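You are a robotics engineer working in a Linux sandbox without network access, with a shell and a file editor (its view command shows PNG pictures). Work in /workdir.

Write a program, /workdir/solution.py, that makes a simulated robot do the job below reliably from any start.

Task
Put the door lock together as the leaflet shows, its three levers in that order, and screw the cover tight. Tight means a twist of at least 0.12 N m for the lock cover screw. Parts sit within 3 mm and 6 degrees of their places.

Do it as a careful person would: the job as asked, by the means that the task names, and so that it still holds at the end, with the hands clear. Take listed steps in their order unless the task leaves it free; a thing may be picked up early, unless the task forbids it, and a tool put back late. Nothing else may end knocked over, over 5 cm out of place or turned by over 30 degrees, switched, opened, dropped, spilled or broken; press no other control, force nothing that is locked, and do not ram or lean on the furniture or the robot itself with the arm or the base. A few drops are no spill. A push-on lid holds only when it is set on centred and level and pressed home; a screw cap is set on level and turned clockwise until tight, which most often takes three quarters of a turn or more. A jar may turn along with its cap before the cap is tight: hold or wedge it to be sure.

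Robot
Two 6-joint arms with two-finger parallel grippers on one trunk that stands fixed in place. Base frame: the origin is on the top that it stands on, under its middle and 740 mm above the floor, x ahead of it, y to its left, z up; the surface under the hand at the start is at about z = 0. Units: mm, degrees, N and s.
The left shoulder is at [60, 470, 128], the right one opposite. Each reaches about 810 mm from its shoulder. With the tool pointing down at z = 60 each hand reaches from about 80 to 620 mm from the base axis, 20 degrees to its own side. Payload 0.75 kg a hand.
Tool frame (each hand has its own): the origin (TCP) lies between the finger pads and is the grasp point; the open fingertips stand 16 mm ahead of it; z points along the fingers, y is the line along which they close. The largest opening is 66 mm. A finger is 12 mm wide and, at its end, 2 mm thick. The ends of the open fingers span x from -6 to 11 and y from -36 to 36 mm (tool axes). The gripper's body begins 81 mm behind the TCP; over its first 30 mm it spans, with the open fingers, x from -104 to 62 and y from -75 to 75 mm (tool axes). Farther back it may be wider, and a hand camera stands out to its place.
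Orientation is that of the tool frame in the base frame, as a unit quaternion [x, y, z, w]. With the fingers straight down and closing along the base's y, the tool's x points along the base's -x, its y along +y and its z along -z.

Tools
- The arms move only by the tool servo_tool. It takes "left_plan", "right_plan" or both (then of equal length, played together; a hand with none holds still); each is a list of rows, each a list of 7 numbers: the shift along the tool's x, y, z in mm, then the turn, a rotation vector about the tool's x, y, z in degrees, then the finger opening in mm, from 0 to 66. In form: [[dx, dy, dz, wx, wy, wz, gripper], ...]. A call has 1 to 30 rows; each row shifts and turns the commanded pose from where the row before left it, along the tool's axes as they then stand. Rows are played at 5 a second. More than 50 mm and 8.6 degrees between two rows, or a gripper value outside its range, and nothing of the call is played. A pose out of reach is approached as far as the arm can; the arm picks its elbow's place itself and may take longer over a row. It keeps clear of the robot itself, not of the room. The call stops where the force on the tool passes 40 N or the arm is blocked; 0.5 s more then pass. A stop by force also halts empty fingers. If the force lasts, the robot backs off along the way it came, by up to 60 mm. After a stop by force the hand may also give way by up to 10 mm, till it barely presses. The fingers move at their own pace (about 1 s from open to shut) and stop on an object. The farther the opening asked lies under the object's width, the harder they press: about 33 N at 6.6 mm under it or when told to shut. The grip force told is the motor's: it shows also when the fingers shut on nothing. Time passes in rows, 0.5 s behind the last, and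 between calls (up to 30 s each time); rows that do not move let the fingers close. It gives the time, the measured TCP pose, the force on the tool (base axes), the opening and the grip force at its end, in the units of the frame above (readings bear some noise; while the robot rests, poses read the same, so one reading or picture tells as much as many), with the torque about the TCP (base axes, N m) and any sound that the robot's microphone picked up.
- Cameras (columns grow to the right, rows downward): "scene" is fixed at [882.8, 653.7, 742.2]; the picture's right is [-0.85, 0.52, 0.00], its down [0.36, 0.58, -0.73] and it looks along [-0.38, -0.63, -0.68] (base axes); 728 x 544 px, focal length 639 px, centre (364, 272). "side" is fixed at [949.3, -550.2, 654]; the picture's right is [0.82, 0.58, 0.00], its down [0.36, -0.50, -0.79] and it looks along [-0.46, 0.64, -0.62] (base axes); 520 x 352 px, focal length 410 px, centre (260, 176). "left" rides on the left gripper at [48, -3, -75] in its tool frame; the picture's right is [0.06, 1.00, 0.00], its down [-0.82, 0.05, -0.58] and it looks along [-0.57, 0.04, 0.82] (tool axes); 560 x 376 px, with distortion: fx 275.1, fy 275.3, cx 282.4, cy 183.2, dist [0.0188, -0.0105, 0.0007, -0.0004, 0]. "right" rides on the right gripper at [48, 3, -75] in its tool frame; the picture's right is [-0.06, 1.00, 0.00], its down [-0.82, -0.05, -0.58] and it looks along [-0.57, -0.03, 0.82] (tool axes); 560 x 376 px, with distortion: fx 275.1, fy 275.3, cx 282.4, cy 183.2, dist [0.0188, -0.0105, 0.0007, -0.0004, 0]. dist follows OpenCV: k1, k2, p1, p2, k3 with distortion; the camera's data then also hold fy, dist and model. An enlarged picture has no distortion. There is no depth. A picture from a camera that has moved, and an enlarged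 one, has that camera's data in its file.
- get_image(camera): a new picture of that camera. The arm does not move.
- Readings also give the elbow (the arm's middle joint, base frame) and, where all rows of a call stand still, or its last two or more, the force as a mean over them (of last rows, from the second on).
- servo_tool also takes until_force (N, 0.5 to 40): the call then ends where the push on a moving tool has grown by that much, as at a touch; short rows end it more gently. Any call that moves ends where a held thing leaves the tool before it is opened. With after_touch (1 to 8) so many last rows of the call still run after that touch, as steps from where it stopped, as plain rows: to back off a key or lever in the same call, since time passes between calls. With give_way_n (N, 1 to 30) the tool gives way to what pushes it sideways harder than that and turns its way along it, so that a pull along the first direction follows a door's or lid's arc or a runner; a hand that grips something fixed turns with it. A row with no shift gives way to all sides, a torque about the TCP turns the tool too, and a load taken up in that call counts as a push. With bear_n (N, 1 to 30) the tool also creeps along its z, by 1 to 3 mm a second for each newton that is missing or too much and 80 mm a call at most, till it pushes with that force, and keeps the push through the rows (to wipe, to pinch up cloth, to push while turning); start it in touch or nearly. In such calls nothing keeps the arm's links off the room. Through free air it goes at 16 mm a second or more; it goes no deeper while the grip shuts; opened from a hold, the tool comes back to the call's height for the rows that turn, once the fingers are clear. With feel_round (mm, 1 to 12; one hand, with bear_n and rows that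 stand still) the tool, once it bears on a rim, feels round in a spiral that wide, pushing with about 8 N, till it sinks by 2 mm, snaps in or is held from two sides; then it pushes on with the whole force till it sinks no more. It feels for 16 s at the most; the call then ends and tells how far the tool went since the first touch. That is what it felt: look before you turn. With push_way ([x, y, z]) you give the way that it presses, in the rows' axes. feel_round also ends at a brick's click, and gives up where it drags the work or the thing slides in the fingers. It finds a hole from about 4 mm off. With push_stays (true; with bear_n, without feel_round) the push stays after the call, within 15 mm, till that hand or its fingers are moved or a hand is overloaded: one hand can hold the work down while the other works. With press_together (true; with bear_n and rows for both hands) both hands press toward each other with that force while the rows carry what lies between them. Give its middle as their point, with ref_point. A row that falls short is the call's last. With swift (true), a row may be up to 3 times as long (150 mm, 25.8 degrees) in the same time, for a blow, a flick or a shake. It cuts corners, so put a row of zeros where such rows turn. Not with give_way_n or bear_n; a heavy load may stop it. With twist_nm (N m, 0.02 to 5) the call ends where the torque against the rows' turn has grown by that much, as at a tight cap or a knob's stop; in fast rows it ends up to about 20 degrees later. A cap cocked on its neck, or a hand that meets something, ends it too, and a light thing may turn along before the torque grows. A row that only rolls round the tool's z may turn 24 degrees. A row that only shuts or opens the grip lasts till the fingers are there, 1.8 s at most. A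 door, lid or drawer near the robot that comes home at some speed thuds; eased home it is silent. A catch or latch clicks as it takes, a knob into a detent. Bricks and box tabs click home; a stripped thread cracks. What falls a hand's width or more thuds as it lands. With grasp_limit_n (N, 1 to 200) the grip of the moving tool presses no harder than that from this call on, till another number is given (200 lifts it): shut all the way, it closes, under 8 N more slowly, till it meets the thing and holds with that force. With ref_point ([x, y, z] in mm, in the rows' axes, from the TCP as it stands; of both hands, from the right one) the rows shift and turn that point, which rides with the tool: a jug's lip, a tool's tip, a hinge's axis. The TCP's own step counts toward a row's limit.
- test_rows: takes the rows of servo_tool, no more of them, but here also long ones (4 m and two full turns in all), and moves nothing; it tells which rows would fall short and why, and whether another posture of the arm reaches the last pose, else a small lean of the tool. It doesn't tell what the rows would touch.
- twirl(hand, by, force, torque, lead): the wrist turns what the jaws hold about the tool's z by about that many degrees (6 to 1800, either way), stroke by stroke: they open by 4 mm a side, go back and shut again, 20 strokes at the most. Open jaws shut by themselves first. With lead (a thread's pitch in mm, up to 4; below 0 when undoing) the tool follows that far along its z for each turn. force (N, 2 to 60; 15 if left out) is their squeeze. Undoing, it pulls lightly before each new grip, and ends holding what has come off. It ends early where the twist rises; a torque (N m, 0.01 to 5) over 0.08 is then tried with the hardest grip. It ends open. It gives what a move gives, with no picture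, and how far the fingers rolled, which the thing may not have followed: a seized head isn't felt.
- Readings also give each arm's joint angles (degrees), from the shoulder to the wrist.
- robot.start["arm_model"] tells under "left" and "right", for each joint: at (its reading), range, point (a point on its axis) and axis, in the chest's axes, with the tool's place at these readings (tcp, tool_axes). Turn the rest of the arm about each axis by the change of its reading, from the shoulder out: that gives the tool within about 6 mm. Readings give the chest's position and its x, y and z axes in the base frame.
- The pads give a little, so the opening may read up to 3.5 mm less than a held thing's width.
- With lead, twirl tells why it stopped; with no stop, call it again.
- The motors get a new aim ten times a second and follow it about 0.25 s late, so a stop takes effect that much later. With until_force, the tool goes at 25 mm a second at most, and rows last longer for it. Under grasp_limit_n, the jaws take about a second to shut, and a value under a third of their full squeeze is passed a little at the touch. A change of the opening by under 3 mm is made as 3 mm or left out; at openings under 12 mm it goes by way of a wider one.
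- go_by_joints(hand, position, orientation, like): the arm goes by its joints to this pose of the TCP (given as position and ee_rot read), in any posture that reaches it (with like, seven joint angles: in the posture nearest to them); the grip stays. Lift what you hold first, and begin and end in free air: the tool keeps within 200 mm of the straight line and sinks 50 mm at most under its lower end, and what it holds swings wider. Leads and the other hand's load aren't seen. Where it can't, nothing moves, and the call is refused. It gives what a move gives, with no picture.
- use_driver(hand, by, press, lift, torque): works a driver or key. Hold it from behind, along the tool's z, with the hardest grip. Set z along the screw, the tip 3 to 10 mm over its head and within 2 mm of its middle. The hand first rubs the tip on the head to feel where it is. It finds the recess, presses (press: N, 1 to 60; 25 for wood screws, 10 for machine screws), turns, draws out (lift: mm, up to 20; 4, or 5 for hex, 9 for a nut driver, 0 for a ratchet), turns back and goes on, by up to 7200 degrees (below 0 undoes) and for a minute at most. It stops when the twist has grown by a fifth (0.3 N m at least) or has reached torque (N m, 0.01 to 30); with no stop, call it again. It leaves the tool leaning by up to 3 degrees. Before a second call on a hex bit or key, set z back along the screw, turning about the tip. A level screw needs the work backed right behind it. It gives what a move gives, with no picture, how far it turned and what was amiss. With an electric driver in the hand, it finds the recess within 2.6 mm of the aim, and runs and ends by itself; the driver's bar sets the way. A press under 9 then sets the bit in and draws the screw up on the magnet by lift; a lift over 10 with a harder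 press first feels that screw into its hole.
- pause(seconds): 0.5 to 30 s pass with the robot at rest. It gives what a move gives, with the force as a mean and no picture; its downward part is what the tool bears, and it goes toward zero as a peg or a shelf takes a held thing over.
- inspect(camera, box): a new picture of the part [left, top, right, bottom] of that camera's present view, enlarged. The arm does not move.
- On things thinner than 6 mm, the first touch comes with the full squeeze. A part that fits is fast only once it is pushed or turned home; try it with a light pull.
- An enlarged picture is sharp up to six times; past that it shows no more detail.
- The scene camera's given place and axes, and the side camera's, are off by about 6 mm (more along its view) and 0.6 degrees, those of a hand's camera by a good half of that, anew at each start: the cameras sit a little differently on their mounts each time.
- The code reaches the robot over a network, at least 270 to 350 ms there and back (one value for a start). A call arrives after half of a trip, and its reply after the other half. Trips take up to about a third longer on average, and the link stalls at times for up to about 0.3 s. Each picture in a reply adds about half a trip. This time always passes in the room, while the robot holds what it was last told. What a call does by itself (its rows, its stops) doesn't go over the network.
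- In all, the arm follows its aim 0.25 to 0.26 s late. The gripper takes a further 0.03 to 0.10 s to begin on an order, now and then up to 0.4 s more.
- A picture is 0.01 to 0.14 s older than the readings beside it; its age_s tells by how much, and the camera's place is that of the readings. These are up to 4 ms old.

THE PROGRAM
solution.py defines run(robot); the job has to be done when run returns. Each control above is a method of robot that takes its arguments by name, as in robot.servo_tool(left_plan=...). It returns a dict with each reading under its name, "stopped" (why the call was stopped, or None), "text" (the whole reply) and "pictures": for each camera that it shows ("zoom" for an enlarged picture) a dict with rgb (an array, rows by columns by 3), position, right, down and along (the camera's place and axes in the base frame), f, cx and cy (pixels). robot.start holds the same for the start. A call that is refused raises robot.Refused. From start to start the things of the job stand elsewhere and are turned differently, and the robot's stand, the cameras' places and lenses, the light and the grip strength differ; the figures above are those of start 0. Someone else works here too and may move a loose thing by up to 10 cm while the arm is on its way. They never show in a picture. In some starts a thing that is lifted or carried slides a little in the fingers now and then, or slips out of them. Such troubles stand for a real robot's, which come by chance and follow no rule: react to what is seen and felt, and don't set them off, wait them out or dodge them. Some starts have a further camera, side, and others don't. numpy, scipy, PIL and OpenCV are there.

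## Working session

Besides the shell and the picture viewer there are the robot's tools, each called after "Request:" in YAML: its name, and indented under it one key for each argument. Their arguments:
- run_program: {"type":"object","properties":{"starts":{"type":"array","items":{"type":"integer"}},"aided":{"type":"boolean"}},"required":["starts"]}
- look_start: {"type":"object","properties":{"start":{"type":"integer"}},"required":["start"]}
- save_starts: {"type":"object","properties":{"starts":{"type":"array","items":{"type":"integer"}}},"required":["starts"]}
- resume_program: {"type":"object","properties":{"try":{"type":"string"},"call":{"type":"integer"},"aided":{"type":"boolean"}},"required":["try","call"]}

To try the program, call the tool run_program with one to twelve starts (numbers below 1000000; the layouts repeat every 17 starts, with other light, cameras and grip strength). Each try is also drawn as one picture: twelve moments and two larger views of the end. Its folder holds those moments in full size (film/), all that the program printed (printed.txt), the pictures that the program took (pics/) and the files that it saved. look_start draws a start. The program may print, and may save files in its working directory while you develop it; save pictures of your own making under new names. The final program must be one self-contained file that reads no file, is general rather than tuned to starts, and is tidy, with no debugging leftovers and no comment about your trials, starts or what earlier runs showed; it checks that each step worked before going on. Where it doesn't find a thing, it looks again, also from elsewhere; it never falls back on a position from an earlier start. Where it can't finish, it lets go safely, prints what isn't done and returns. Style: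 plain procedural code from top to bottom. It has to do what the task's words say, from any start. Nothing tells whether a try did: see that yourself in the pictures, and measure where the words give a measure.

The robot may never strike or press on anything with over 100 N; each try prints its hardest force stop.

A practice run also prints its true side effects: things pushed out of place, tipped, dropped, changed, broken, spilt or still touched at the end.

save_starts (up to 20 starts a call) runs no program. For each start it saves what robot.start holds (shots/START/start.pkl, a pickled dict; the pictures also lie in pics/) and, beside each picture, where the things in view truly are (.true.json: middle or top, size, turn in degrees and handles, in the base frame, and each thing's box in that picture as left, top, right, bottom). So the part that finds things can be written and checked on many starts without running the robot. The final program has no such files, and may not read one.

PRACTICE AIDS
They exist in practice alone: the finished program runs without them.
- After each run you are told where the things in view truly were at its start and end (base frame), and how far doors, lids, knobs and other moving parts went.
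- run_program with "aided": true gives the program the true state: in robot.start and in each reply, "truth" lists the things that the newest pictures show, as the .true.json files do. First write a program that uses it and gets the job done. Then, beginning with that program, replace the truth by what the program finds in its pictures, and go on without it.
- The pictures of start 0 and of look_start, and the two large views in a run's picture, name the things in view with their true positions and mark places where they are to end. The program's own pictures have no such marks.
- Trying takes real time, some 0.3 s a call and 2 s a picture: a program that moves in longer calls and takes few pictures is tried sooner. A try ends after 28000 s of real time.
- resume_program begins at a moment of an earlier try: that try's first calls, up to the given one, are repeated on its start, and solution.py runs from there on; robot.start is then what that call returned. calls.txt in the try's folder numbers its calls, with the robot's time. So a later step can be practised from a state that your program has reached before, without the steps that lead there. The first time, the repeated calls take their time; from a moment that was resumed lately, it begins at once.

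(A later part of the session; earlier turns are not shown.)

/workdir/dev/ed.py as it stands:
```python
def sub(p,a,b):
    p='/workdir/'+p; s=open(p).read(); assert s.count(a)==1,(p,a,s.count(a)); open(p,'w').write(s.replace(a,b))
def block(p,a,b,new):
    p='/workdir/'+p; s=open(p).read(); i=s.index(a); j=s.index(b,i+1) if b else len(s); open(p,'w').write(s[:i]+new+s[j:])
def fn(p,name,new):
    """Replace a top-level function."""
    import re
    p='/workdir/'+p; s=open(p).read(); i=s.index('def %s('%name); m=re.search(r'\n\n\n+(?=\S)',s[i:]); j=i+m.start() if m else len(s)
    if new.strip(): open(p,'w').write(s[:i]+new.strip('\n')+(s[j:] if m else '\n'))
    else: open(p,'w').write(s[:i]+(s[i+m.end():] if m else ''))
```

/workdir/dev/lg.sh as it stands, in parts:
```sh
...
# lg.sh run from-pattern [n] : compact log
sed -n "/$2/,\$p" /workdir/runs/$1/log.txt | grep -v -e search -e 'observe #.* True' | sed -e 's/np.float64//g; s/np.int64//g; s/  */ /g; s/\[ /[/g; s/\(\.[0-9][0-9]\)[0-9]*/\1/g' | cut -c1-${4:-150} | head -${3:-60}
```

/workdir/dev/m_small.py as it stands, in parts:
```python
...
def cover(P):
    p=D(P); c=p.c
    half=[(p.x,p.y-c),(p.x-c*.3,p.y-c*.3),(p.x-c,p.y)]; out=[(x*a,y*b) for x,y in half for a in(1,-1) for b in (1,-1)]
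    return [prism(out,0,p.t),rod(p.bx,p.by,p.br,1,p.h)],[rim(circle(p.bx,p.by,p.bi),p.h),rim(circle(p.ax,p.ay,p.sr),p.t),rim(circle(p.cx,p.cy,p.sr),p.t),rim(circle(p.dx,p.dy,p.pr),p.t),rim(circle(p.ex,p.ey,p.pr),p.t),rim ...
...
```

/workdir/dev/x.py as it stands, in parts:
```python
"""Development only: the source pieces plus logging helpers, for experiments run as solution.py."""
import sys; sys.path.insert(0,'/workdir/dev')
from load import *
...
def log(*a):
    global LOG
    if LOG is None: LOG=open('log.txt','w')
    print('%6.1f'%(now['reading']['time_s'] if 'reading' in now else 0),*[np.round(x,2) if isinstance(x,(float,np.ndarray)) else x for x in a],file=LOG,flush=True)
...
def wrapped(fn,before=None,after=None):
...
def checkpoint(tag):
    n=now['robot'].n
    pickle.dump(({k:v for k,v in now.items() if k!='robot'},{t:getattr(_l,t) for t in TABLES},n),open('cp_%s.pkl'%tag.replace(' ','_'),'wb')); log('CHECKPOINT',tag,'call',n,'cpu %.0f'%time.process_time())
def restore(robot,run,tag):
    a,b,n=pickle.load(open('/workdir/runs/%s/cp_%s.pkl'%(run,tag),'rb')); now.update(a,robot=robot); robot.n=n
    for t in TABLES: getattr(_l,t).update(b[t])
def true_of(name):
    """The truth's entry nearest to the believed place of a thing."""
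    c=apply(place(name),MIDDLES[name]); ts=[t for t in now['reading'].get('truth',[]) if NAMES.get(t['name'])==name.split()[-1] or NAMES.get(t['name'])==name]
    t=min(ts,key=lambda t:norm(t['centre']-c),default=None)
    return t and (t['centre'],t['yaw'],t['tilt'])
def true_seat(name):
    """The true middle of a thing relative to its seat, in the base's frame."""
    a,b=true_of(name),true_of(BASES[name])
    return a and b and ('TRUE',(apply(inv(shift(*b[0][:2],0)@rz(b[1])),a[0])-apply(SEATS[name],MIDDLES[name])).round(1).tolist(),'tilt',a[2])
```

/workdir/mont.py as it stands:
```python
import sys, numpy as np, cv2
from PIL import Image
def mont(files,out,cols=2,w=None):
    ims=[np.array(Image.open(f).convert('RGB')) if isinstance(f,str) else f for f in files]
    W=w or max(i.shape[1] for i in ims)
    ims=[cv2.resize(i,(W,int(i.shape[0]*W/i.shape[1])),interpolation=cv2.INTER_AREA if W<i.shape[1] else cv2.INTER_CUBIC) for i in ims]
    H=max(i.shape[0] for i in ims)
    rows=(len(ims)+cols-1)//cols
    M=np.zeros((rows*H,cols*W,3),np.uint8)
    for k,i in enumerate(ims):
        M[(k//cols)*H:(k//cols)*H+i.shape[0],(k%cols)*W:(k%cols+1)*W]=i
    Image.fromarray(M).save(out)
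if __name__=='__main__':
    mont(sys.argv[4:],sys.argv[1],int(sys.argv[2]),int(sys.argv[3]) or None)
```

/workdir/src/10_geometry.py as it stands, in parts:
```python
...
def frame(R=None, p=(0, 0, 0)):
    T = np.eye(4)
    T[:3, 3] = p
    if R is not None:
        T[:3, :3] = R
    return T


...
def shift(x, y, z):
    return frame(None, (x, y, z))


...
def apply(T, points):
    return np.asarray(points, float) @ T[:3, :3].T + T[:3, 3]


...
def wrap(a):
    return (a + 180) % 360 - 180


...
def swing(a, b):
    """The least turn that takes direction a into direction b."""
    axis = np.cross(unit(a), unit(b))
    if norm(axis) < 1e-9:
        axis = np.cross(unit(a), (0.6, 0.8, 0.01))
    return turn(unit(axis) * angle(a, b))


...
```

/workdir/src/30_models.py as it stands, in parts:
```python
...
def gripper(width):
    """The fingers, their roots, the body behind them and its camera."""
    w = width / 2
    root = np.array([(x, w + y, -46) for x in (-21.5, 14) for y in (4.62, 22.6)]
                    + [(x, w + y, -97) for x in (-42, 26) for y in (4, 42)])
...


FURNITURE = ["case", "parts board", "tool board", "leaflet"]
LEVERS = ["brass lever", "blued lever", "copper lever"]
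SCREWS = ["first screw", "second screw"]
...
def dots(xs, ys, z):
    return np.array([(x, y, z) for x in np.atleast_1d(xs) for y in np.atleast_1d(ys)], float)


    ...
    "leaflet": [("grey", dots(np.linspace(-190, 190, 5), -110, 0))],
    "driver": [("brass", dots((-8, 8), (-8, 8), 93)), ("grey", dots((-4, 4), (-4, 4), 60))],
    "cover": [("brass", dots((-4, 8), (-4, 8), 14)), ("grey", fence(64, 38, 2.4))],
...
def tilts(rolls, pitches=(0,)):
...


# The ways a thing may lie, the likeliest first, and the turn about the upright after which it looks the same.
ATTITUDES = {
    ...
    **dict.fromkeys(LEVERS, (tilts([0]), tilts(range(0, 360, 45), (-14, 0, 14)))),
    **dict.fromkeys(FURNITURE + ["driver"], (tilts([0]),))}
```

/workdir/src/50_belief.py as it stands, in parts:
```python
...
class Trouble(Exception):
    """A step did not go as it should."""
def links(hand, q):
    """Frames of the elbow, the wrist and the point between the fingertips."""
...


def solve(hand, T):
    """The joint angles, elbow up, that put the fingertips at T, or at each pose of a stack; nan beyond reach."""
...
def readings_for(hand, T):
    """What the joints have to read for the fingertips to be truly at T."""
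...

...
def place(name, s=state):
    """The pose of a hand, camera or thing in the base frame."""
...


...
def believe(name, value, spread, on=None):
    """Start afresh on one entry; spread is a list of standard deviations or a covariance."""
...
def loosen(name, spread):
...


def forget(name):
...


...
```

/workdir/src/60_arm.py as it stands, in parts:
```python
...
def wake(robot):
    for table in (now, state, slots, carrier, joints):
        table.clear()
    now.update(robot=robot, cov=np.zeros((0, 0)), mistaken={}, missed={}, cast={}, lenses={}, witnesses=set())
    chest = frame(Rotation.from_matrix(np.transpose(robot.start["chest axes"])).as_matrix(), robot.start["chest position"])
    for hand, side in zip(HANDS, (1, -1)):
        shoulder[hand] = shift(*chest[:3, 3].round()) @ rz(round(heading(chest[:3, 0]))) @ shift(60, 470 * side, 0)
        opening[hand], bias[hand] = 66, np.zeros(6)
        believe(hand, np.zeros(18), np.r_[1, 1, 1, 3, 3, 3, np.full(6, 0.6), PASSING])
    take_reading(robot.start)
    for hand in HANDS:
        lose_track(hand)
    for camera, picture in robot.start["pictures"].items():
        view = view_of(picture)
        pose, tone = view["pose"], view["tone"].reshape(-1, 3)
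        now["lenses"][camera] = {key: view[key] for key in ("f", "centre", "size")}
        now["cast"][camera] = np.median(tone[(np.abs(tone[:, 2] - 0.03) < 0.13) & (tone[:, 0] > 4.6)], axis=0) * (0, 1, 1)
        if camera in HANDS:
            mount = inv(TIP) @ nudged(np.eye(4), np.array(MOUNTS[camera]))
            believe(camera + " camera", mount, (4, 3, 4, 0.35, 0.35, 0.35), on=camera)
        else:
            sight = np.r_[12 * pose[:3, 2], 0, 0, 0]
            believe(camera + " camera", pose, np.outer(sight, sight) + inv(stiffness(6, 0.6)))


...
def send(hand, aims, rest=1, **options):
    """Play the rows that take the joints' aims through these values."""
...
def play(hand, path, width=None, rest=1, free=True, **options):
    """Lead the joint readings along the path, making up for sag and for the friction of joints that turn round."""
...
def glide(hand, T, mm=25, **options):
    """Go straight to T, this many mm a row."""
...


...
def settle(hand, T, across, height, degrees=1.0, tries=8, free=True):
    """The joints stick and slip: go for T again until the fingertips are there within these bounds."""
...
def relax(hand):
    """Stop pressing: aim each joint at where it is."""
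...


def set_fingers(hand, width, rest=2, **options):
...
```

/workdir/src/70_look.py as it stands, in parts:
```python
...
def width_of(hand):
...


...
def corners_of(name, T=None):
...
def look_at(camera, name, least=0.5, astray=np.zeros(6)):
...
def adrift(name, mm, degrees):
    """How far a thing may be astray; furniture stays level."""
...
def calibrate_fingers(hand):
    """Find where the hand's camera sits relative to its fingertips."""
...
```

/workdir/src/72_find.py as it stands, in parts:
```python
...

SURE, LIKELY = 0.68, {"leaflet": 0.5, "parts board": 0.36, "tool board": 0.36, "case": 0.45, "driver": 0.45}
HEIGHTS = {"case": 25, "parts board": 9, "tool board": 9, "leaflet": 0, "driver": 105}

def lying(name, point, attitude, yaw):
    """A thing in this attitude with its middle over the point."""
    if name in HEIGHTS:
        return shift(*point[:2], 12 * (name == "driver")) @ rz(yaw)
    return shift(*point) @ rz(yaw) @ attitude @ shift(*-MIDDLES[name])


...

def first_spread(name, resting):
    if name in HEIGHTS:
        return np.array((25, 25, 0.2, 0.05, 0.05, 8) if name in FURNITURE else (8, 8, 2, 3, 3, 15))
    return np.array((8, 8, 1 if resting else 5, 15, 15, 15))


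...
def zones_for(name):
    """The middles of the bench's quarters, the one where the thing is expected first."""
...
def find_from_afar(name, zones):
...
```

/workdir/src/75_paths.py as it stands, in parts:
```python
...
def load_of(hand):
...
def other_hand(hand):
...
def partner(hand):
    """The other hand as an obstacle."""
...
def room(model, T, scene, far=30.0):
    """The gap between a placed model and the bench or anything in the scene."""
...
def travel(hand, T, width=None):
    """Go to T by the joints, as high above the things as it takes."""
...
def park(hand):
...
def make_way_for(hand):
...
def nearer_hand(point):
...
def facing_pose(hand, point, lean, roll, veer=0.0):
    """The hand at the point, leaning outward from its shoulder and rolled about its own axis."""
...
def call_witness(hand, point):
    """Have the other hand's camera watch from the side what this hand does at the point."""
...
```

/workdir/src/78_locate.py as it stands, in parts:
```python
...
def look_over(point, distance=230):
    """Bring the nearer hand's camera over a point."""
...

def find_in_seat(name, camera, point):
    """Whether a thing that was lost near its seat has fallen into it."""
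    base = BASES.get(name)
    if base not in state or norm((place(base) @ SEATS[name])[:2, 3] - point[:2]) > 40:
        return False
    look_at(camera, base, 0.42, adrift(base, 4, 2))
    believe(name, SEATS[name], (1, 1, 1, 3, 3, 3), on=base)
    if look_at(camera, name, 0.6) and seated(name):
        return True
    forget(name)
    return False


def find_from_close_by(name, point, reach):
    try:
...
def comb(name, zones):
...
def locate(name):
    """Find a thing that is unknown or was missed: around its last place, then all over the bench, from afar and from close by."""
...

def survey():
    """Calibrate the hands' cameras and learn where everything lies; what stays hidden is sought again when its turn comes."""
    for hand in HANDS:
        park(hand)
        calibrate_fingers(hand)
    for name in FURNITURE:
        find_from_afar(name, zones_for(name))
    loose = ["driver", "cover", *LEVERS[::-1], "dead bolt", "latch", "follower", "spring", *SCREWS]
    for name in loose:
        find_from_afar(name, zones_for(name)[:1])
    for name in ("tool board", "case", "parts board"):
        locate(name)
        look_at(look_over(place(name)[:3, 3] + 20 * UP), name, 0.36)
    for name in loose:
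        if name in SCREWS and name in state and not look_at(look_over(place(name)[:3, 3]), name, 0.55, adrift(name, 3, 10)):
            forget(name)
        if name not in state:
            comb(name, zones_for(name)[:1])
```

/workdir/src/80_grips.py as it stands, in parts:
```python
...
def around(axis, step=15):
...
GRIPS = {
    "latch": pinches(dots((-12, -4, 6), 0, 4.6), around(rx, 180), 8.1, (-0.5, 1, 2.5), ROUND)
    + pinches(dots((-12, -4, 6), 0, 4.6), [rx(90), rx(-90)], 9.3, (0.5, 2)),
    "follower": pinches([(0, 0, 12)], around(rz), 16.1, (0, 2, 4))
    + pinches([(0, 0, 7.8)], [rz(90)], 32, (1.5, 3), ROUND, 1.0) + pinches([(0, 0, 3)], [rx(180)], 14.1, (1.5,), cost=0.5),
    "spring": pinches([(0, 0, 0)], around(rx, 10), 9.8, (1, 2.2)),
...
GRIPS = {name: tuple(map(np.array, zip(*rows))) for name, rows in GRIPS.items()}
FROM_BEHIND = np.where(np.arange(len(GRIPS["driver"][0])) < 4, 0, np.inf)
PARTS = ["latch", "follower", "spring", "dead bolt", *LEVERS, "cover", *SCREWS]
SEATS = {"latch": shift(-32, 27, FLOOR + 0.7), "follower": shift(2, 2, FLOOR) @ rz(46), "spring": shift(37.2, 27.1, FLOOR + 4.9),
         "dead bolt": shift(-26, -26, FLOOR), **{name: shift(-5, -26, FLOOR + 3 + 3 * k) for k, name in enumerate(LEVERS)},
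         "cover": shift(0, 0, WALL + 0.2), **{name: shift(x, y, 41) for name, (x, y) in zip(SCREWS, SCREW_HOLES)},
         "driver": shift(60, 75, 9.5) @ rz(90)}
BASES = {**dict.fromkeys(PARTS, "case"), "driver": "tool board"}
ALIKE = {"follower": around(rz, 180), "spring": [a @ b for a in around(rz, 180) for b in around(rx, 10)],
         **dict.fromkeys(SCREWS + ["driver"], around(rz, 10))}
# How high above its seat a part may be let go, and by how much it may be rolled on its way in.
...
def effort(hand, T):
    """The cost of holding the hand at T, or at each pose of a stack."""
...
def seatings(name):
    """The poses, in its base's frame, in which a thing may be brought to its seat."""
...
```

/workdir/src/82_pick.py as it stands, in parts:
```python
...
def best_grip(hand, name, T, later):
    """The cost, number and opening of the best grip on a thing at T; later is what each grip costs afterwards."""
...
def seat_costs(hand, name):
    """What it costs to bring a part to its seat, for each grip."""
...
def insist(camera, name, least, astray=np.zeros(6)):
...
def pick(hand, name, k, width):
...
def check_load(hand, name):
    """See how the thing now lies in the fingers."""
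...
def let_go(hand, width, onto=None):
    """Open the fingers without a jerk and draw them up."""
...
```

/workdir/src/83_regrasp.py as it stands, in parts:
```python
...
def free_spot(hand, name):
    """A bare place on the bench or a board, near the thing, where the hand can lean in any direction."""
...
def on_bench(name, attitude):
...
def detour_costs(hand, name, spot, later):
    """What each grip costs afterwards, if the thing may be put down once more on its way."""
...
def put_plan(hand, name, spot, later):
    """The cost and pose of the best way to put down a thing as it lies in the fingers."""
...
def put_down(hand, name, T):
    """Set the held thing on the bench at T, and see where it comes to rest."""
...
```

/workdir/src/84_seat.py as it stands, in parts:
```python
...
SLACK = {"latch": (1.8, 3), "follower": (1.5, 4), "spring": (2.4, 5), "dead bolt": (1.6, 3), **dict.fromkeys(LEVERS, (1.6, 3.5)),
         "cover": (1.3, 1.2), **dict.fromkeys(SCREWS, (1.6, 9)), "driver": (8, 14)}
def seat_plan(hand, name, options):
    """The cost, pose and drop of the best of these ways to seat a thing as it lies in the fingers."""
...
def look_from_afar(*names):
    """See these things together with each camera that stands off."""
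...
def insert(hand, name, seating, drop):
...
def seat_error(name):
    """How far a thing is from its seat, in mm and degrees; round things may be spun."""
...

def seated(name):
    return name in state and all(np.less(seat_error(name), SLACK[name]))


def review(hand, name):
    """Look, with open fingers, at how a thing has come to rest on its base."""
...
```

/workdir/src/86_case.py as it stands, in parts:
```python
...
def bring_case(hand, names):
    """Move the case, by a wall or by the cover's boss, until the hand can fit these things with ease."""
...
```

View /workdir/m1.png

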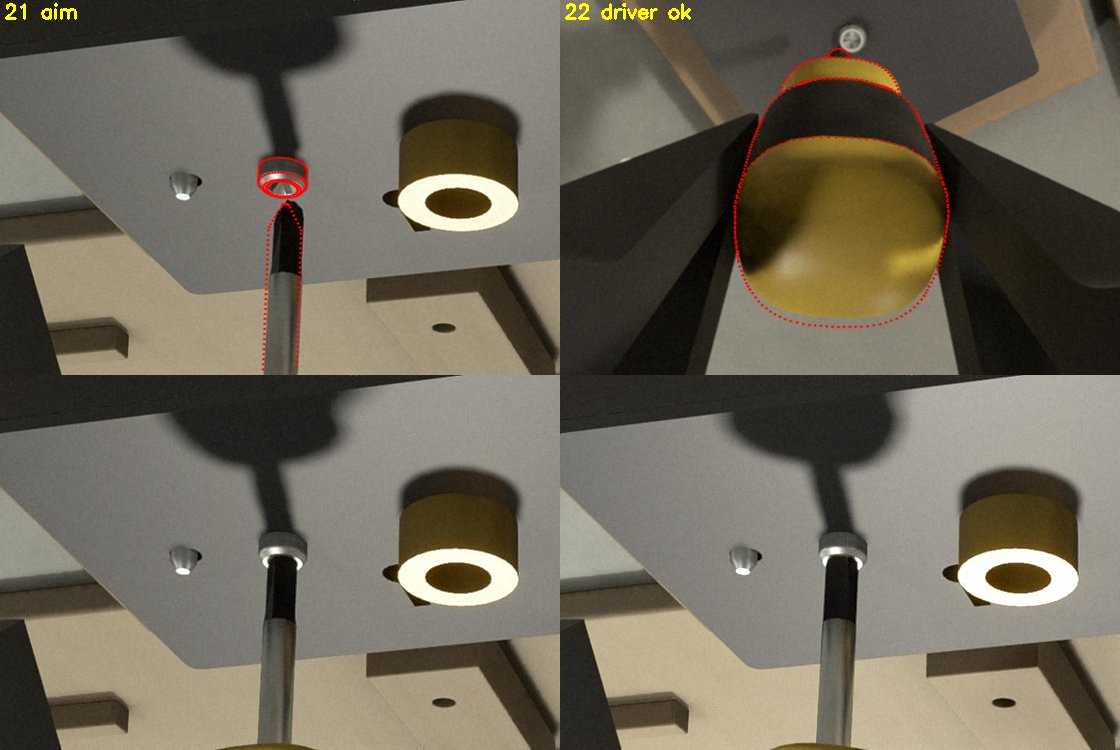

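```bash
cd /workdir
cat > src/88_drive.py <<'EOF'
# ---------------------------------------------------------------- turning the screws


def hole_of(screw, height=0.0):
    """The point this high above the cover, on the screw's axis."""
    return apply(place("case"), (*SEATS[screw][:2, 3], WALL + 2.6 + height))


def standing(screw):
    """The gap between a screw's head and the cover."""
    return (inv(place("case")) @ place(screw))[2, 3] - HOME


def over_hole(hand, screw, height, roll, tool):
    """The hand with the tool, a frame that rides on it, upright over the screw's hole."""
    return facing_pose(hand, hole_of(screw, height), 0, roll) @ swing(tool[:3, 2], -UP) @ shift(*-tool[:3, 3])


def free_rolls(hand, screw, tool):
    """The first and last roll of the longest clockwise stroke for which the hand has reach and room."""
    def free(roll):
        T = over_hole(hand, screw, 0, roll, tool)
        return bool(effort(hand, T) < np.inf and room(gripper(34), T, partner(hand)) > 15)
    runs = [list(rolls) for good, rolls in itertools.groupby(range(155, -156, -10), free) if good]
    rolls = max(runs, key=len, default=[0])
    if rolls[0] - rolls[-1] < 60:
        raise Trouble("the %s hand has no room to turn the %s" % (hand, screw))
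    return rolls[0], rolls[-1]


def bring_holes(hand, screws):
    """Move the case if the hand cannot hold the driver upright over these screws with ease."""
    if max(effort(hand, facing_pose(hand, hole_of(screw, 75), 0, 0)) for screw in screws) > 2.2:
        bring_case(hand, screws)


def turn_wrist(hand, degrees):
    send(hand, [command[hand] + (0, 0, 0, 0, 0, degrees * part) for part in np.linspace(0, 1, 6)[1:]])


def run_down(hand, screw):
    """Spin a screw that stands in its hole down to the cover with the fingertips."""
    pinch, left = shift(-2.5, 0, 0) @ DOWN, standing(screw) / LEAD * 360 + 60
    make_way_for(hand)
    first, last = free_rolls(hand, screw, pinch)
    travel(hand, over_hole(hand, screw, 30, first, pinch), 18)
    insist(hand, "cover", 0.42, adrift("cover", 2, 2))
    glide(hand, over_hole(hand, screw, 13, first, pinch), 8)
    settle(hand, over_hole(hand, screw, 12, first, pinch), 1.5, 2)
    while left > 0:
        insist(hand, "cover", 0.42)
        settle(hand, over_hole(hand, screw, max(0.7, standing(screw) / 2), first, pinch), 0.9, 0.7, 1, 12)
        if not 6 < set_fingers(hand, 0) < 10.5:
            break
        stroke = min(first - last, left + 30)
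        sunk, left = np.clip(standing(screw), 0, LEAD * stroke / 370), left - 0.97 * stroke
        believe(screw, shift(*SEATS[screw][:2, 3], HOME + standing(screw) - sunk), (0.2, 0.2, 1, 1, 1, 1), on="case")
        loosen("case", (2.5, 2.5, 0, 0, 0, 1.5))
        turn_wrist(hand, stroke)
        set_fingers(hand, 17)
        turn_wrist(hand, -stroke)
    let_go(hand, 17)
    review(hand, screw)


def aim_driver(hand, screw, roll):
    """Bring the driver's tip just over the screw's head."""
    travel(hand, over_hole(hand, screw, 28, roll, state["driver"]))
    for height in (16, 7):
        check_load(hand, "driver")
        insist(hand, "cover", 0.42, adrift("cover", 1, 1))
        look_at(hand, screw, 0.5)
        look_from_afar("driver", "cover")
        settle(hand, over_hole(hand, screw, height + standing(screw), roll, state["driver"]), 0.7, 1.2, 0.8, 10)


def drive(hand, screw):
    """Press the driver into the screw's head and turn it in small steps. Gives the twist that it then bears."""
    call_witness(hand, hole_of(screw))
    first, last = free_rolls(hand, screw, state["driver"])
    roll, twists = min(first, last + 220), [0.0]
    aim_driver(hand, screw, roll)
    for height in (4, 1, -2, -5):
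        play(hand, [readings_for(hand, over_hole(hand, screw, height, roll, state["driver"]))], free=False)
    step = state["driver"] @ rz(-8) @ inv(state["driver"])
    while roll > last and twists[-1] < 0.36 and min(twists[-5:]) < 0.22:
        if norm(place("driver")[:2, 3] - hole_of(screw)[:2]) > 6:
            break
        reading, roll = send(hand, [solve(hand, links(hand, command[hand])[2] @ step)]), roll - 8
        twists.append(-tip(hand)[:3, 2] @ reading[hand + "_wrist_torque"])
    relax(hand)
    loosen("case", (2, 2, 0, 0, 0, 3))
    glide(hand, shift(0, 0, 24) @ tip(hand), 5, free=False)
    return min(twists[-2:])
EOF
cat > src/90_run.py <<'EOF'
# ---------------------------------------------------------------- the job


def hand_for(name):
    if name not in state:
        return "left" if name in ("cover", "driver", *SCREWS) else "right"
    return nearer_hand((2 * place(name) + place("case"))[:3, 3] / 3)


def take(hand, name, later):
    """Pick a thing up by a grip that serves later on; where there is none, put it down so that it lies better.

    later gives the cost, as the thing lies in the fingers, of going on with it. Tells whether the hand holds it."""
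    spot, plans = free_spot(hand, name), [later[0]]
    cost, k, width = best_grip(hand, name, place(name), plans[0])
    while cost > len(plans) * TOLL + 1.5 and len(plans) < 4:
        plans.append(detour_costs(hand, name, spot, plans[-1]))
        cost, k, width = best_grip(hand, name, place(name), plans[-1])
    if cost == np.inf:
        now["missed"][name] = place(name)[:3, 3]
        raise Trouble("the %s hand finds no grip on the %s" % (hand, name))
EOF
git status 2>/dev/null | head -1; ls dev
```

```text
__pycache__
an1.py
an2.py
an3.py
an4.py
an5.py
an6.py
an7.py
ba.py
ed.py
kin.py
layout.py
lg.sh
load.py
m_boards.py
m_bolts.py
m_case.py
m_driver.py
m_fing.py
m_small.py
m_spring.py
measure.py
rec.py
sheet.py
sol_screws.py
t_find.py
t_plan.py
t_screw.py
t_screw2.py
t_screw3.py
t_screw4.py
x.py
```

```bash
cd /workdir && cat > src/90_run.py <<'EOF'
# ---------------------------------------------------------------- the job


def hand_for(name):
    if name not in state:
        return "left" if name in ("cover", "driver", *SCREWS) else "right"
    return nearer_hand((2 * place(name) + place("case"))[:3, 3] / 3)


def bring_in(hand, name):
    """Pick a thing up and seat it; where no grip serves for both, put it down so that it lies better."""
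    make_way_for(hand)
    spot, plans = free_spot(hand, name), [seat_costs(hand, name)]
    cost, k, width = best_grip(hand, name, place(name), plans[0])
    while cost > len(plans) * TOLL + 1.5 and len(plans) < 4:
        plans.append(detour_costs(hand, name, spot, plans[-1]))
        cost, k, width = best_grip(hand, name, place(name), plans[-1])
    if cost == np.inf:
        now["missed"][name] = place(name)[:3, 3]
        raise Trouble("the %s hand finds no grip on the %s" % (hand, name))
    pick(hand, name, k, width)
    cost, seating, drop = seat_plan(hand, name, seatings(name))
    detour, T = put_plan(hand, name, spot, plans[-2:][0]) if cost > TOLL else (np.inf, None)
    if detour < cost:
        put_down(hand, name, T)
    elif cost == np.inf:
        raise Trouble("the %s cannot be seated as it lies in the fingers" % name)
    else:
        insert(hand, name, seating, drop)
        review(hand, name)


def fit_part(name):
    locate("case")
    locate(name)
    if not seated(name):
        hand = hand_for(name)
        bring_case(hand, [other for other in PARTS[PARTS.index(name):] if hand_for(other) == hand])
        bring_in(hand, name)
    return seated(name)


def check_inside():
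    """Before the cover hides them, see that the parts which nothing holds down are still in their seats."""
    locate("case")
    hand = look_over(place("case")[:3, 3] + 30 * UP)
    insist(hand, "case", 0.42, adrift("case", 2, 2))
    for name in ("latch", "follower", "spring", LEVERS[-1]):
        if not look_at(hand, name, 0.42, adrift(name, 1, 3)):
            now["missed"][name] = place(name)[:3, 3]
    return all(map(fit_part, PARTS[:7]))


def fit_screw(name):
    if not (fit_part("cover") and fit_part(name)):
        return False
    if standing(name) > 0.5:
        hand = hand_for("driver")
        bring_holes(hand, [name])
        run_down(hand, name)
    return seated(name) and standing(name) < 0.5


def stow_driver():
    """Have the driver stand in its block."""
    if "driver" in now["missed"]:
        now["missed"]["tool board"] = place("tool board")[:3, 3]
        locate("tool board")
        block = (place("tool board") @ SEATS["driver"])[:3, 3]
        if find_in_seat("driver", look_over(block + 50 * UP), block):
            del now["missed"]["driver"]
    locate("driver")
    if not seated("driver"):
        bring_in(nearer_hand(place("driver")[:3, 3]), "driver")
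    return seated("driver")


def tighten_screws():
    """Fetch the driver, give each screw its twist and put the driver back."""
    if not (all(map(fit_screw, SCREWS)) and stow_driver()):
        return False
    hand = hand_for("driver")
    bring_holes(hand, SCREWS)
    make_way_for(hand)
    cost, k, width = best_grip(hand, "driver", place("driver"), FROM_BEHIND)
    if cost == np.inf:
        raise Trouble("the %s hand finds no grip on the driver" % hand)
    pick(hand, "driver", k, width)
    for screw in SCREWS * 4:
        if screw not in now["tight"] and drive(hand, screw) >= TWIST:
            now["tight"].add(screw)
    recover()
    return len(now["tight"]) == len(SCREWS)


def recover():
    """Set down what a hand still holds and bring both hands clear."""
    for hand in HANDS:
        load = load_of(hand)
        if load and width_of(hand) < 0.5:
            now["missed"][load] = place(load)[:3, 3]
            forget(load)
        elif load:
            glide(hand, shift(0, 0, max(75 - corners_of(load)[:, 2].min(), 0)) @ tip(hand), 8, free=False)
            set_aside(hand, load)
        if not load_of(hand) and tip(hand)[2, 3] < 90:
            let_go(hand, max(width_of(hand) + 6, opening[hand]))


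def set_aside(hand, name):
    """Put the driver into its block, and anything else down on a free spot in any way that the hand can."""
    if name == "driver" and seat_plan(hand, name, seatings(name))[0] < np.inf:
        insert(hand, name, *seat_plan(hand, name, seatings(name))[1:])
        return review(hand, name)
    spot = free_spot(hand, name)
    T = put_plan(hand, name, spot, np.zeros(len(GRIPS[name][0])))[1]
    if T is None:
        T = spot @ on_bench(name, frame(place(name)[:3, :3]))
        T = shift(0, 0, max(2 - apply(T @ inv(state[name]), gripper(width_of(hand))["corners"])[:, 2].min(), 0)) @ T
    put_down(hand, name, T)


def withdraw():
    for hand in HANDS:
        park(hand)
    return True


def persist(step, *arguments, tries=10):
    """Repeat a step until it tells that its work is done. Gives None then, else the reason for its failure."""
    reason = "it did not come right"
    for _ in range(tries):
        try:
            recover()
            if step(*arguments):
                return None
        except (Trouble, now["robot"].Refused) as trouble:
            reason = trouble
    return reason


STEPS = [("finding the parts", survey), *[("fitting the " + name, fit_part, name) for name in PARTS[:7]],
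         ("checking the parts in the case", check_inside), ("fitting the cover", fit_part, "cover"),
         *[("fitting the " + name, fit_screw, name) for name in SCREWS],
         ("tightening the screws", tighten_screws), ("putting the driver back", stow_driver)]


def run(robot):
    wake(robot)
    for k, (_, step, *arguments) in enumerate(STEPS):
        reason = persist(step, *arguments)
        if reason:
            print("Not done: %s (%s)." % ("; ".join(title for title, *_ in STEPS[k:]), reason))
            break
    if persist(withdraw, tries=4):
        print("Not done: bringing the hands clear.")
EOF
python - <<'EOF'
import sys; sys.path.insert(0,'/workdir/dev')
from ed import *
sub('src/88_drive.py','turning the screws\n\n\n','''turning the screws

LEAD, HOME = 0.8, 36.2    # the thread's pitch, and the height of a screw's foot when its head bears on the cover
TWIST = 0.22              # N m read at the wrist: the 0.12 asked for, and the most that the wrist's own friction adds


''')
sub('src/88_drive.py','min(twists[-5:]) < 0.22','min(twists[-5:]) < TWIST')
sub('src/60_arm.py','witnesses=set())','witnesses=set(), tight=set())')
sub('src/72_find.py',', "case": 0.45, "driver": 0.45}',', "case": 0.45}')
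sub('src/72_find.py',', "leaflet": 0, "driver": 105}',', "leaflet": 0}')
sub('src/72_find.py','shift(*point[:2], 12 * (name == "driver")) @ rz(yaw)','shift(*point[:2], 0) @ rz(yaw)')
fn('src/72_find.py','first_spread','''
def first_spread(name, resting):
    return np.array((25, 25, 0.2, 0.05, 0.05, 8) if name in FURNITURE else (8, 8, 1 if resting else 5, 15, 15, 15))
''')
sub('src/30_models.py','''    **dict.fromkeys(FURNITURE + ["driver"], (tilts([0]),))}''','''    "driver": ([rx(98) @ rz(spin) for spin in (0, 90)], tilts((70, 85, 110, 125, 180))),
    **dict.fromkeys(FURNITURE, (tilts([0]),))}''')
sub('src/30_models.py','''[("brass", dots((-8, 8), (-8, 8), 93)), ("grey", dots((-4, 4), (-4, 4), 60))]''','''[("brass", dots((-4, 4), (-4, 4), 92)), ("grey", dots((-4, 4), (-4, 4), 70)), ("brass", dots((-4, 4), 0, 47))]''')
sub('src/30_models.py','# The ways a thing may lie, the likeliest first, and the turn about the upright after which it looks the same.','# The likely and the less likely ways in which a thing may lie.')
fn('src/78_locate.py','find_in_seat','''
def find_in_seat(name, camera, point):
    """Whether a thing that was lost near its seat is in it."""
    base = BASES.get(name)
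    if base not in state or norm((place(base) @ SEATS[name])[:2, 3] - point[:2]) > 40:
        return False
    look_at(camera, base, 0.42, adrift(base, 4, 2))
    for sunk in (0, 2.4, 4.8) if name in SCREWS else (0,):
        believe(name, shift(0, 0, -sunk) @ SEATS[name], (1, 1, 1, 3, 3, 3), on=base)
        if look_at(camera, name, 0.45 if name == "driver" else 0.6) and seated(name):
            return True
    forget(name)
    return False
''')
fn('src/78_locate.py','survey','''
def survey():
    """Calibrate the hands' cameras and learn where everything lies; what stays hidden is sought again when its turn comes."""
    for hand in HANDS:
        park(hand)
        calibrate_fingers(hand)
    for name in FURNITURE:
        if name not in state:
            find_from_afar(name, zones_for(name))
    locate("tool board")
    believe("driver", SEATS["driver"], (1, 1, 1, 3, 3, 3), on="tool board")
    loose = ["cover", *LEVERS[::-1], "dead bolt", "latch", "follower", "spring", *SCREWS]
    for name in loose:
        if name not in state:
            find_from_afar(name, zones_for(name)[:1])
    for name in ("tool board", "case", "parts board"):
        locate(name)
        look_at(look_over(place(name)[:3, 3] + 20 * UP), name, 0.36)
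    for name in loose:
        if name in SCREWS and name in state and not look_at(look_over(place(name)[:3, 3]), name, 0.55, adrift(name, 3, 10)):
            forget(name)
        if name not in state:
            comb(name, zones_for(name)[:1])
    return True
''')
fn('src/84_seat.py','seated','''
def seated(name):
    return name in state and name not in now["missed"] and all(np.less(seat_error(name), SLACK[name]))
''')
sub('src/80_grips.py','''**dict.fromkeys(SCREWS + ["driver"], around(rz, 10))}''','''**dict.fromkeys(SCREWS, around(rz, 10))}''')
sub('src/78_locate.py','''0.6) and seated(name):''','''0.6) and all(np.less(seat_error(name), SLACK[name])):''')
EOF
grep -n "for _n in\|wrapped('review'" dev/x.py
```

```text
84:wrapped('review',after=lambda r,hand,name: log('REVIEW',name,seated(name),seat_err(name)))
86:for _n in ('fit_part','recover','survey'): wrapped(_n)
```

```bash
cd /workdir && python - <<'EOF'
import sys; sys.path.insert(0,'/workdir/dev')
from ed import *
sub('src/80_grips.py','''**dict.fromkeys(SCREWS, around(rz, 10))}''','''**dict.fromkeys(SCREWS + ["driver"], around(rz, 10))}''')
sub('src/90_run.py','''    if name == "driver" and seat_plan(hand, name, seatings(name))[0] < np.inf:
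        insert(hand, name, *seat_plan(hand, name, seatings(name))[1:])
        return review(hand, name)
''','''    if name == "driver" and seat_plan(hand, name, SEATS[name][None])[0] < np.inf:
        now["witnesses"].discard(other_hand(hand))
        insert(hand, name, SEATS[name], 0)
        return review(hand, name)
''')
sub('dev/x.py',"for _n in ('fit_part','recover','survey'): wrapped(_n)","for _n in ('fit_part','recover','survey','fit_screw','bring_in','run_down'): wrapped(_n)")
EOF
cat >> dev/x.py <<'EOF'
wrapped('turn_wrist',after=lambda r,hand,d: d>0 and log('  stroke',int(d),'w',now['reading'][hand+'_gripper_width'],'z %.1f'%tip(hand)[2,3],[true_of(s) for s in SCREWS if s in state and carrier[s]=='case'],true_of('case')))
def _drive(r,hand,screw): log('DRIVE',screw,'twist %.2f'%r,now.pop('tw'),true_of(screw),true_of('case'))
wrapped('drive',before=lambda hand,screw: (now.__setitem__('tw',[]),log('drive from',true_of(screw),true_of('case'),'standing %.1f'%standing(screw))),after=_drive)
wrapped('send',after=lambda r,hand,*a,**k: 'tw' in now and tip(hand)[2,3]<116 and now['tw'].append((round(r[hand+'_wrist_torque'][2]*100),round(r[hand+'_contact_force'][2]))))
def _inside(r,*a):
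    for n in PARTS[:7]: log('INSIDE',n,true_seat(n),(true_of(n) and true_of('case') and wrap(true_of(n)[1]-true_of('case')[1])))
wrapped('check_inside',after=_inside)
def go(robot,run=None,first=0,last=99):
    """The whole job with checkpoints; or its rest from the checkpoint before step `first` of an earlier run."""
    robot=rec.Rec(robot); t0=time.time()
    if run: restore(robot,run,str(first)); now.setdefault('tight',set())
    else: wake(robot)
    try:
        for k,(title,step,*arguments) in enumerate(STEPS):
            if not first<=k<last: continue
            log('====',k,title,'real %.0f'%(time.time()-t0)); checkpoint(str(k))
            reason=persist(getattr(_l,step.__name__) if step.__name__!='g' else step,*arguments)
            if reason: log('GAVE UP',title,reason); print('GAVE UP',title,reason); break
        log('==== END',persist(withdraw,tries=4),'real %.0f'%(time.time()-t0),'cpu %.0f'%time.process_time())
    except Exception:
        log('CRASH',traceback.format_exc()); print('CRASH',traceback.format_exc()[-300:])
EOF
cat > solution.py <<'EOF'
import sys; sys.path.insert(0,'/workdir/dev')
from x import *
import shutil
def run(robot):
    shutil.copy('/workdir/runs/019_start0/cp_second_screw.pkl','/workdir/runs/019_start0/cp_10.pkl')
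    robot0=rec.Rec(robot); restore(robot0,'019_start0','10'); state['driver']=inv(place('tool board'))@place('driver'); carrier['driver']='tool board'
    now['tight']=set()
    for k,(title,step,*arguments) in list(enumerate(STEPS))[10:]:
        log('====',k,title); checkpoint(str(k))
        reason=persist(step,*arguments,tries=3)
        if reason: log('GAVE UP',reason); break
    log(persist(withdraw))
EOF
python -c "
import sys; sys.path.insert(0,'/workdir/dev')
from x import *
for k,s in enumerate(STEPS): print(k,s[0])"
```

```text
0 finding the parts
1 fitting the latch
2 fitting the follower
3 fitting the spring
4 fitting the dead bolt
5 fitting the brass lever
6 fitting the blued lever
7 fitting the copper lever
8 checking the parts in the case
9 fitting the cover
10 fitting the first screw
11 fitting the second screw
12 tightening the screws
13 putting the driver back
```

Request:
resume_program:
  try: "019_start0"
  call: 462
  aided: true

```text
start 0: the program ran to its end; ended at 1394 s after 402 calls; force stops 0; side effects: none; picture: runs/027_start0/film.png
truly, at the start (base frame, mm): rim lock case middle [482.0, 22.0, 25.0], turned -151.0 degrees; latch bolt middle [326.0, -237.0, 14.0], turned 140.0 degrees; latch spring middle [382.0, -165.0, 14.0], turned 77.0 degrees; spindle follower middle [405.0, -319.0, 17.0], turned -101.0 degrees; dead bolt middle [430.0, -220.0, 25.0], turned 90.0 degrees; brass lock lever middle [530.0, -272.0, 19.0], turned 90.0 degrees; blued lock lever middle [485.0, -272.0, 19.0], turned 90.0 degrees; copper lock lever middle [575.0, -272.0, 19.0], turned 90.0 degrees; lock cover middle [500.0, 390.0, 19.0], turned -101.0 degrees; lock cover screw middle [483.0, 269.0, 13.0], turned 119.0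 degrees; lock cover screw middle [458.0, 172.0, 4.0], turned 117.0 degrees; lock leaflet middle [179.0, 97.0, 133.0], turned 91.0 degrees; short screwdriver middle [380.0, 346.0, 57.0], turned -78.0 degrees; lock cover board middle [461.0, 299.0, 23.0], turned 97.0 degrees; lock parts board middle [470.0, -220.0, 9.0], turned 90.0 degrees
truly, at the end (base frame, mm): rim lock case middle [368.0, 103.0, 25.0], turned -179.0 degrees; latch bolt middle [326.0, -237.0, 14.0], turned 140.0 degrees; latch spring middle [382.0, -165.0, 14.0], turned 77.0 degrees; spindle follower middle [405.0, -319.0, 17.0], turned -101.0 degrees; dead bolt middle [430.0, -220.0, 25.0], turned 90.0 degrees; brass lock lever middle [530.0, -272.0, 19.0], turned 90.0 degrees; blued lock lever middle [485.0, -272.0, 19.0], turned 90.0 degrees; copper lock lever middle [575.0, -272.0, 19.0], turned 90.0 degrees; lock cover middle [368.0, 103.0, 51.0], turned -179.0 degrees; lock cover screw middle [314.0, 114.0, 43.0], turned 147.0 degrees; short screwdriver middle [379.0, 344.0, 57.0], turned -75.0 degrees; lock cover board middle [461.0, 298.0, 23.0], turned 97.0 degrees; laser level middle [230.0, 870.0, 95.0], turned -90.0 degrees; lock parts board middle [470.0, -220.0, 9.0], turned 90.0 degrees
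```

```bash
cd /workdir; grep -v -e 'observe.*True' -e saw -e 'settle True' runs/027_start0/log.txt | sed -e 's/np.float64//g; s/  */ /g; s/\.0\([],]\)/\1/g' | cut -c1-260 | head -70
```

```text
 670.7 ==== 10 fitting the first screw
 670.7 CHECKPOINT 10 call 462 cpu 1
 698.4 stroke 310 w 7.8 z 46.2 [([410, 82, 48], 157, 0), ([323, 96, 48], -176, 0)] ([378, 84, 25], -180, 0)
 725.2 stroke 310 w 7.8 z 48.2 [([410, 82, 47], -139, 0), ([323, 96, 48], -176, 0)] ([378, 84, 25], -180, 0)
 749.3 stroke 310 w 7.8 z 47.5 [([408, 87, 46], -82, 0), ([322, 97, 48], -174, 0)] ([376, 87, 25], -178, 0)
 779.7 stroke 310 w 7.8 z 47.6 [([408, 88, 46], -26, 0), ([322, 98, 48], -174, 0)] ([376, 88, 25], -177, 0)
 803.8 stroke 310 w 7.8 z 46.6 [([408, 88, 45], 26, 0), ([322, 98, 48], -174, 0)] ([376, 88, 25], -177, 0)
 829.2 stroke 310 w 7.8 z 47.1 [([407, 90, 44], 80, 0), ([321, 99, 48], -172, 0)] ([375, 90, 25], -176, 0)
 855.8 stroke 310 w 7.8 z 46.1 [([406, 94, 44], 138, 0), ([319, 100, 48], -171, 0)] ([374, 93, 25], -175, 0)
 875.0 stroke 131 w 7.4 z 47.8 [([405, 97, 44], 98, 0), ([318, 102, 48], -170, 0)] ([373, 96, 25], -174, 0)
 887.5 REVIEW first screw True [-0. 0.02 -4.74 -0.09 0.01 0.01]
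 887.5 ==== 11 fitting the second screw
 887.5 CHECKPOINT 11 call 547 cpu 4
 905.2 stroke 210 w 7.8 z 46.9 [([405, 97, 44], 98, 0), ([318, 102, 48], -13, 0)] ([373, 96, 25], -174, 0)
 930.7 stroke 210 w 7.8 z 47.6 [([405, 97, 44], 98, 0), ([318, 102, 47], 149, 0)] ([373, 96, 25], -174, 0)
 959.4 stroke 210 w 7.8 z 48.4 [([402, 99, 44], 96, 0), ([316, 107, 47], -53, 0)] ([370, 98, 25], -176, 0)
 979.3 stroke 210 w 7.8 z 47.1 [([402, 99, 44], 96, 0), ([315, 108, 47], 100, 0)] ([370, 99, 25], -177, 0)
1003.0 stroke 210 w 7.8 z 47.5 [([402, 100, 44], 95, 0), ([315, 109, 46], -98, 0)] ([370, 100, 25], -177, 0)
1033.2 stroke 210 w 7.8 z 46.4 [([401, 100, 44], 95, 0), ([315, 110, 46], 59, 0)] ([369, 100, 25], -177, 0)
1054.4 stroke 210 w 7.8 z 46.2 [([401, 100, 44], 95, 0), ([315, 110, 45], -148, 0)] ([369, 100, 25], -177, 0)
1078.2 stroke 210 w 7.8 z 46.3 [([401, 100, 44], 95, 0), ([315, 110, 45], 4, 0)] ([369, 100, 25], -177, 0)
1102.1 stroke 210 w 7.8 z 47.1 [([400, 101, 44], 94, 0), ([314, 113, 44], 154, 0)] ([368, 102, 25], -178, 0)
1123.5 stroke 210 w 7.4 z 47.8 [([400, 101, 44], 93, 0), ([314, 114, 44], -48, 0)] ([368, 103, 25], -179, 0)
1143.6 stroke 210 w 7.8 z 46.3 [([400, 101, 44], 93, 0), ([314, 114, 44], 180, 0)] ([368, 103, 25], -179, 0)
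1162.0 stroke 136 w 7.4 z 47.5 [([400, 101, 44], 93, 0), ([314, 114, 44], 176, 0)] ([368, 103, 25], -179, 0)
1174.4 REVIEW second screw True [-0.2 0.01 -4.85 0.21 0.15 0.04]
1174.4 ==== 12 tightening the screws
1174.4 CHECKPOINT 12 call 683 cpu 6
1174.4 best_grip left driver ((0.0011134287411899274), np.int64(1), 47) lean 2 [ 3.5 -0. 64. ]
1187.8 grasp left [372.9 346.85 72.88] F [1.3 0. 5.4] M [0.02 0.08 0. ] w 30.4 32.4 None
1190.3 drive from ([400, 101, 44], 93, 0) ([368, 103, 25], -179, 0) standing 0.1
1232.4 DRIVE first screw twist 0.25 [(4, 1), (6, 2), (4, 4), (-5, 9), (6, 13), (2, 8), (9, 9), (14, 7), (16, 7), (25, 6), (37, 7), (6, -4)] ([400, 101, 43], 64, 0) ([368, 103, 25], -179, 0)
1232.4 drive from ([314, 114, 44], 176, 0) ([368, 103, 25], -179, 0) standing -0.0
1238.8 observe #58 second screw left False share 0.44 len 775
1243.7 observe #67 second screw left False share 0.45 len 727
1266.4 DRIVE second screw twist 0.01 [(4, 0), (-6, 1), (3, -2), (-6, -2), (1, 5), (-1, 9), (4, 12), (-4, 14), (5, 12), (4, 12), (1, 11), (7, 14), (1, -2)] ([314, 114, 44], 176, 0) ([368, 103, 25], -179, 0)
1266.4 drive from ([314, 114, 44], 176, 0) ([368, 103, 25], -179, 0) standing -0.0
1268.5 observe #76 second screw left False share 0.45 len 784
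1274.5 observe #85 second screw left False share 0.47 len 741
1316.0 DRIVE second screw twist -0.00 [(4, 1), (-6, 0), (0, -2), (4, -2), (1, 0), (3, 10), (2, 13), (1, 14), (5, 11), (6, 12), (5, 10), (6, 13), (4, 12), (1, 12), (6, 12), (7, 12), (4, 12), (8, 12), (2, 12), (2, 12), (3, 12), (3, 13), (5, 13), (5, 12), (3, 11)
1316.0 drive from ([314, 114, 44], 176, 0) ([368, 103, 25], -179, 0) standing -0.0
1321.4 observe #94 second screw left False share 0.48 len 757
1327.3 observe #103 second screw left False share 0.46 len 498
1353.8 DRIVE second screw twist 0.29 [(4, 1), (9, 0), (3, 2), (-4, 9), (1, 10), (0, 14), (3, 11), (10, 11), (16, 11), (15, 11), (28, 11), (35, 12), (5, -4)] ([314, 114, 43], 147, 0) ([368, 103, 25], -179, 0)
1355.0 seat_plan driver cost 0.04 drop 0.0 lean 7
1357.8 at seat driver [ 3.57 -5.88 51.89 -4.78 -0.35 -0.07] ('TRUE', [-0.6, -1.7, 52], 'tilt', 84)
1360.4 at seat driver [-1.01 0.26 39.76 0.22 -0.32 0.12] ('TRUE', [-4.3, 0.8, 40], 'tilt', 83)
1368.8 sink driver [-1.32 -1.53 36.47 -0.54 0.23 -0.06] F [ 4.2 -1.9 -1.2] ('TRUE', [-4.5, -0.2, 36], 'tilt', 83)
1370.0 sink driver [-0.61 -0.64 30.98 -0.2 0.09 0.02] F [ 1.8 -1. 0.9] ('TRUE', [-4.5, -0.2, 31], 'tilt', 83)
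1371.3 sink driver [-0.71 -0.43 26.17 -0.2 0.09 0.13] F [0.9 0. 1.8] ('TRUE', [-3.4, 0.7, 26], 'tilt', 83)
1372.5 sink driver [-0.32 -0.62 20.26 -0.09 -0.04 0.22] F [ 0.1 -0.5 2.2] ('TRUE', [-3.5, -0.3, 20], 'tilt', 83)
1373.8 sink driver [ 0. -0.41 15.03 -0.2 -0.05 0.44] F [ 1.2 -0.7 2.1] ('TRUE', [-3.4, 0.7, 15], 'tilt', 83)
1375.0 sink driver [ 0.11 -0.36 9.22 -0.08 -0.16 0.41] F [1.1 0. 0.5] ('TRUE', [-3.5, -0.3, 9], 'tilt', 83)
1376.3 sink driver [-0.15 -0.53 3.59 -0.08 -0.16 0.52] F [0.3 0.1 0.3] ('TRUE', [-3.5, -0.3, 3], 'tilt', 83)
1377.6 sink driver [-0.24 -1.02 -0.03 -0.08 -0.15 0.51] F [0.7 0.7 9. ] ('TRUE', [-3.5, -0.3, 0], 'tilt', 83)
1377.6 at seat driver [-0.24 -0.69 -0.01 0.19 -0.08 0.36] ('TRUE', [-3.5, -0.3, 0], 'tilt', 83)
1385.2 REVIEW driver True [ 0.47 -0.45 -0.69 -1.67 -1.28 0.91]
1385.2 ==== 13 putting the driver back
1385.2 CHECKPOINT 13 call 862 cpu 13
1394.3 None
```

```bash
cd /workdir && sed -n '/1232.4 drive from/,/1266.4 DRIVE/p' runs/027_start0/log.txt | sed -e 's/np.float64//g; s/  */ /g; s/\.0\([],]\)/\1/g' | cut -c1-150; python mont.py m1.png 3 520 runs/027_start0/v0{65,66,67,68,69,70,71,72,73}.jpg
```

```text
1232.4 drive from ([314, 114, 44], 176, 0) ([368, 103, 25], -179, 0) standing -0.0
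1238.8 saw driver left step [-0.31 0.47 -0.85 0.08 0.3 -0.11] surprise 2 support 0.66
1238.8 observe #56 driver left True 
1238.8 saw cover left step [-0.85 -0.44 0.44 -0.05 0.19 0.15] surprise 1 support 0.72
1238.8 observe #57 cover left True 
1238.8 observe #58 second screw left False share 0.44 len 775
1238.8 saw cover scene step [-0.2 -0.44 -0.76 0.12 0.18 -0.05] surprise 1 support 0.64
1238.8 observe #59 cover scene True 
1238.8 saw driver scene step [ 0.37 -0.97 0.08 -0.65 -0.05 -0.04] surprise 10 support 0.72
1238.8 observe #60 driver scene True 
1238.8 saw cover side step [ 0.18 0.09 -0.01 0. 0.03 -0.04] surprise 1 support 0.69
1238.8 observe #61 cover side True 
1238.8 saw driver side step [-0.26 0.17 -0.13 0.29 -0.04 0.04] surprise 1 support 0.79
1238.8 observe #62 driver side True 
1238.8 saw cover right step [-0.08 0.51 0.18 0.02 0.3 0.05] surprise 9 support 0.63
1238.8 observe #63 cover right True 
1238.8 saw driver right step [ 0.19 0.11 -0.35 0.24 0.12 -0.01] surprise 2 support 0.73
1238.8 observe #64 driver right True 
1243.7 settle True calls 1 [ 0.18 0.57 -0.46 0.06 -0.01 -0.16]
1243.7 saw driver left step [-0.39 0.63 -1.14 0.09 0.24 0.16] surprise 3 support 0.62
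1243.7 observe #65 driver left True 
1243.7 saw cover left step [-0.06 -0.34 0.26 -0.01 0.15 0.2 ] surprise 1 support 0.75
1243.7 observe #66 cover left True 
1243.7 observe #67 second screw left False share 0.45 len 727
1243.7 saw cover scene step [-0.52 -0.52 -0.6 0.12 0.16 -0.12] surprise 1 support 0.65
1243.7 observe #68 cover scene True 
1243.7 saw driver scene step [ 0.07 -0.35 -0.14 -0.93 0. -0.19] surprise 5 support 0.70
1243.7 observe #69 driver scene True 
1243.7 saw cover side step [ 0.08 0.1 -0.11 0.01 0.04 -0.03] surprise 1 support 0.69
1243.7 observe #70 cover side True 
1243.7 saw driver side step [-0.41 -0.12 -0.36 0.15 0.15 0.05] surprise 3 support 0.76
1243.7 observe #71 driver side True 
1243.7 saw cover right step [-0.15 0.17 0.12 -0.04 0.22 0.07] surprise 4 support 0.63
1243.7 observe #72 cover right True 
1243.7 saw driver right step [-0.32 -0.02 -0.32 0.1 -0.02 0.04] surprise 3 support 0.73
1243.7 observe #73 driver right True 
1253.2 settle True calls 5 [ 0.4 0.03 0.4 0.07 -0.21 -0.09]
1266.4 DRIVE second screw twist 0.01 [(4, 0), (-6, 1), (3, -2), (-6, -2), (1, 5), (-1, 9), (4, 12), (-4, 14), (5, 12), (4, 12), (1, 11), (7, 14), (1, 
```

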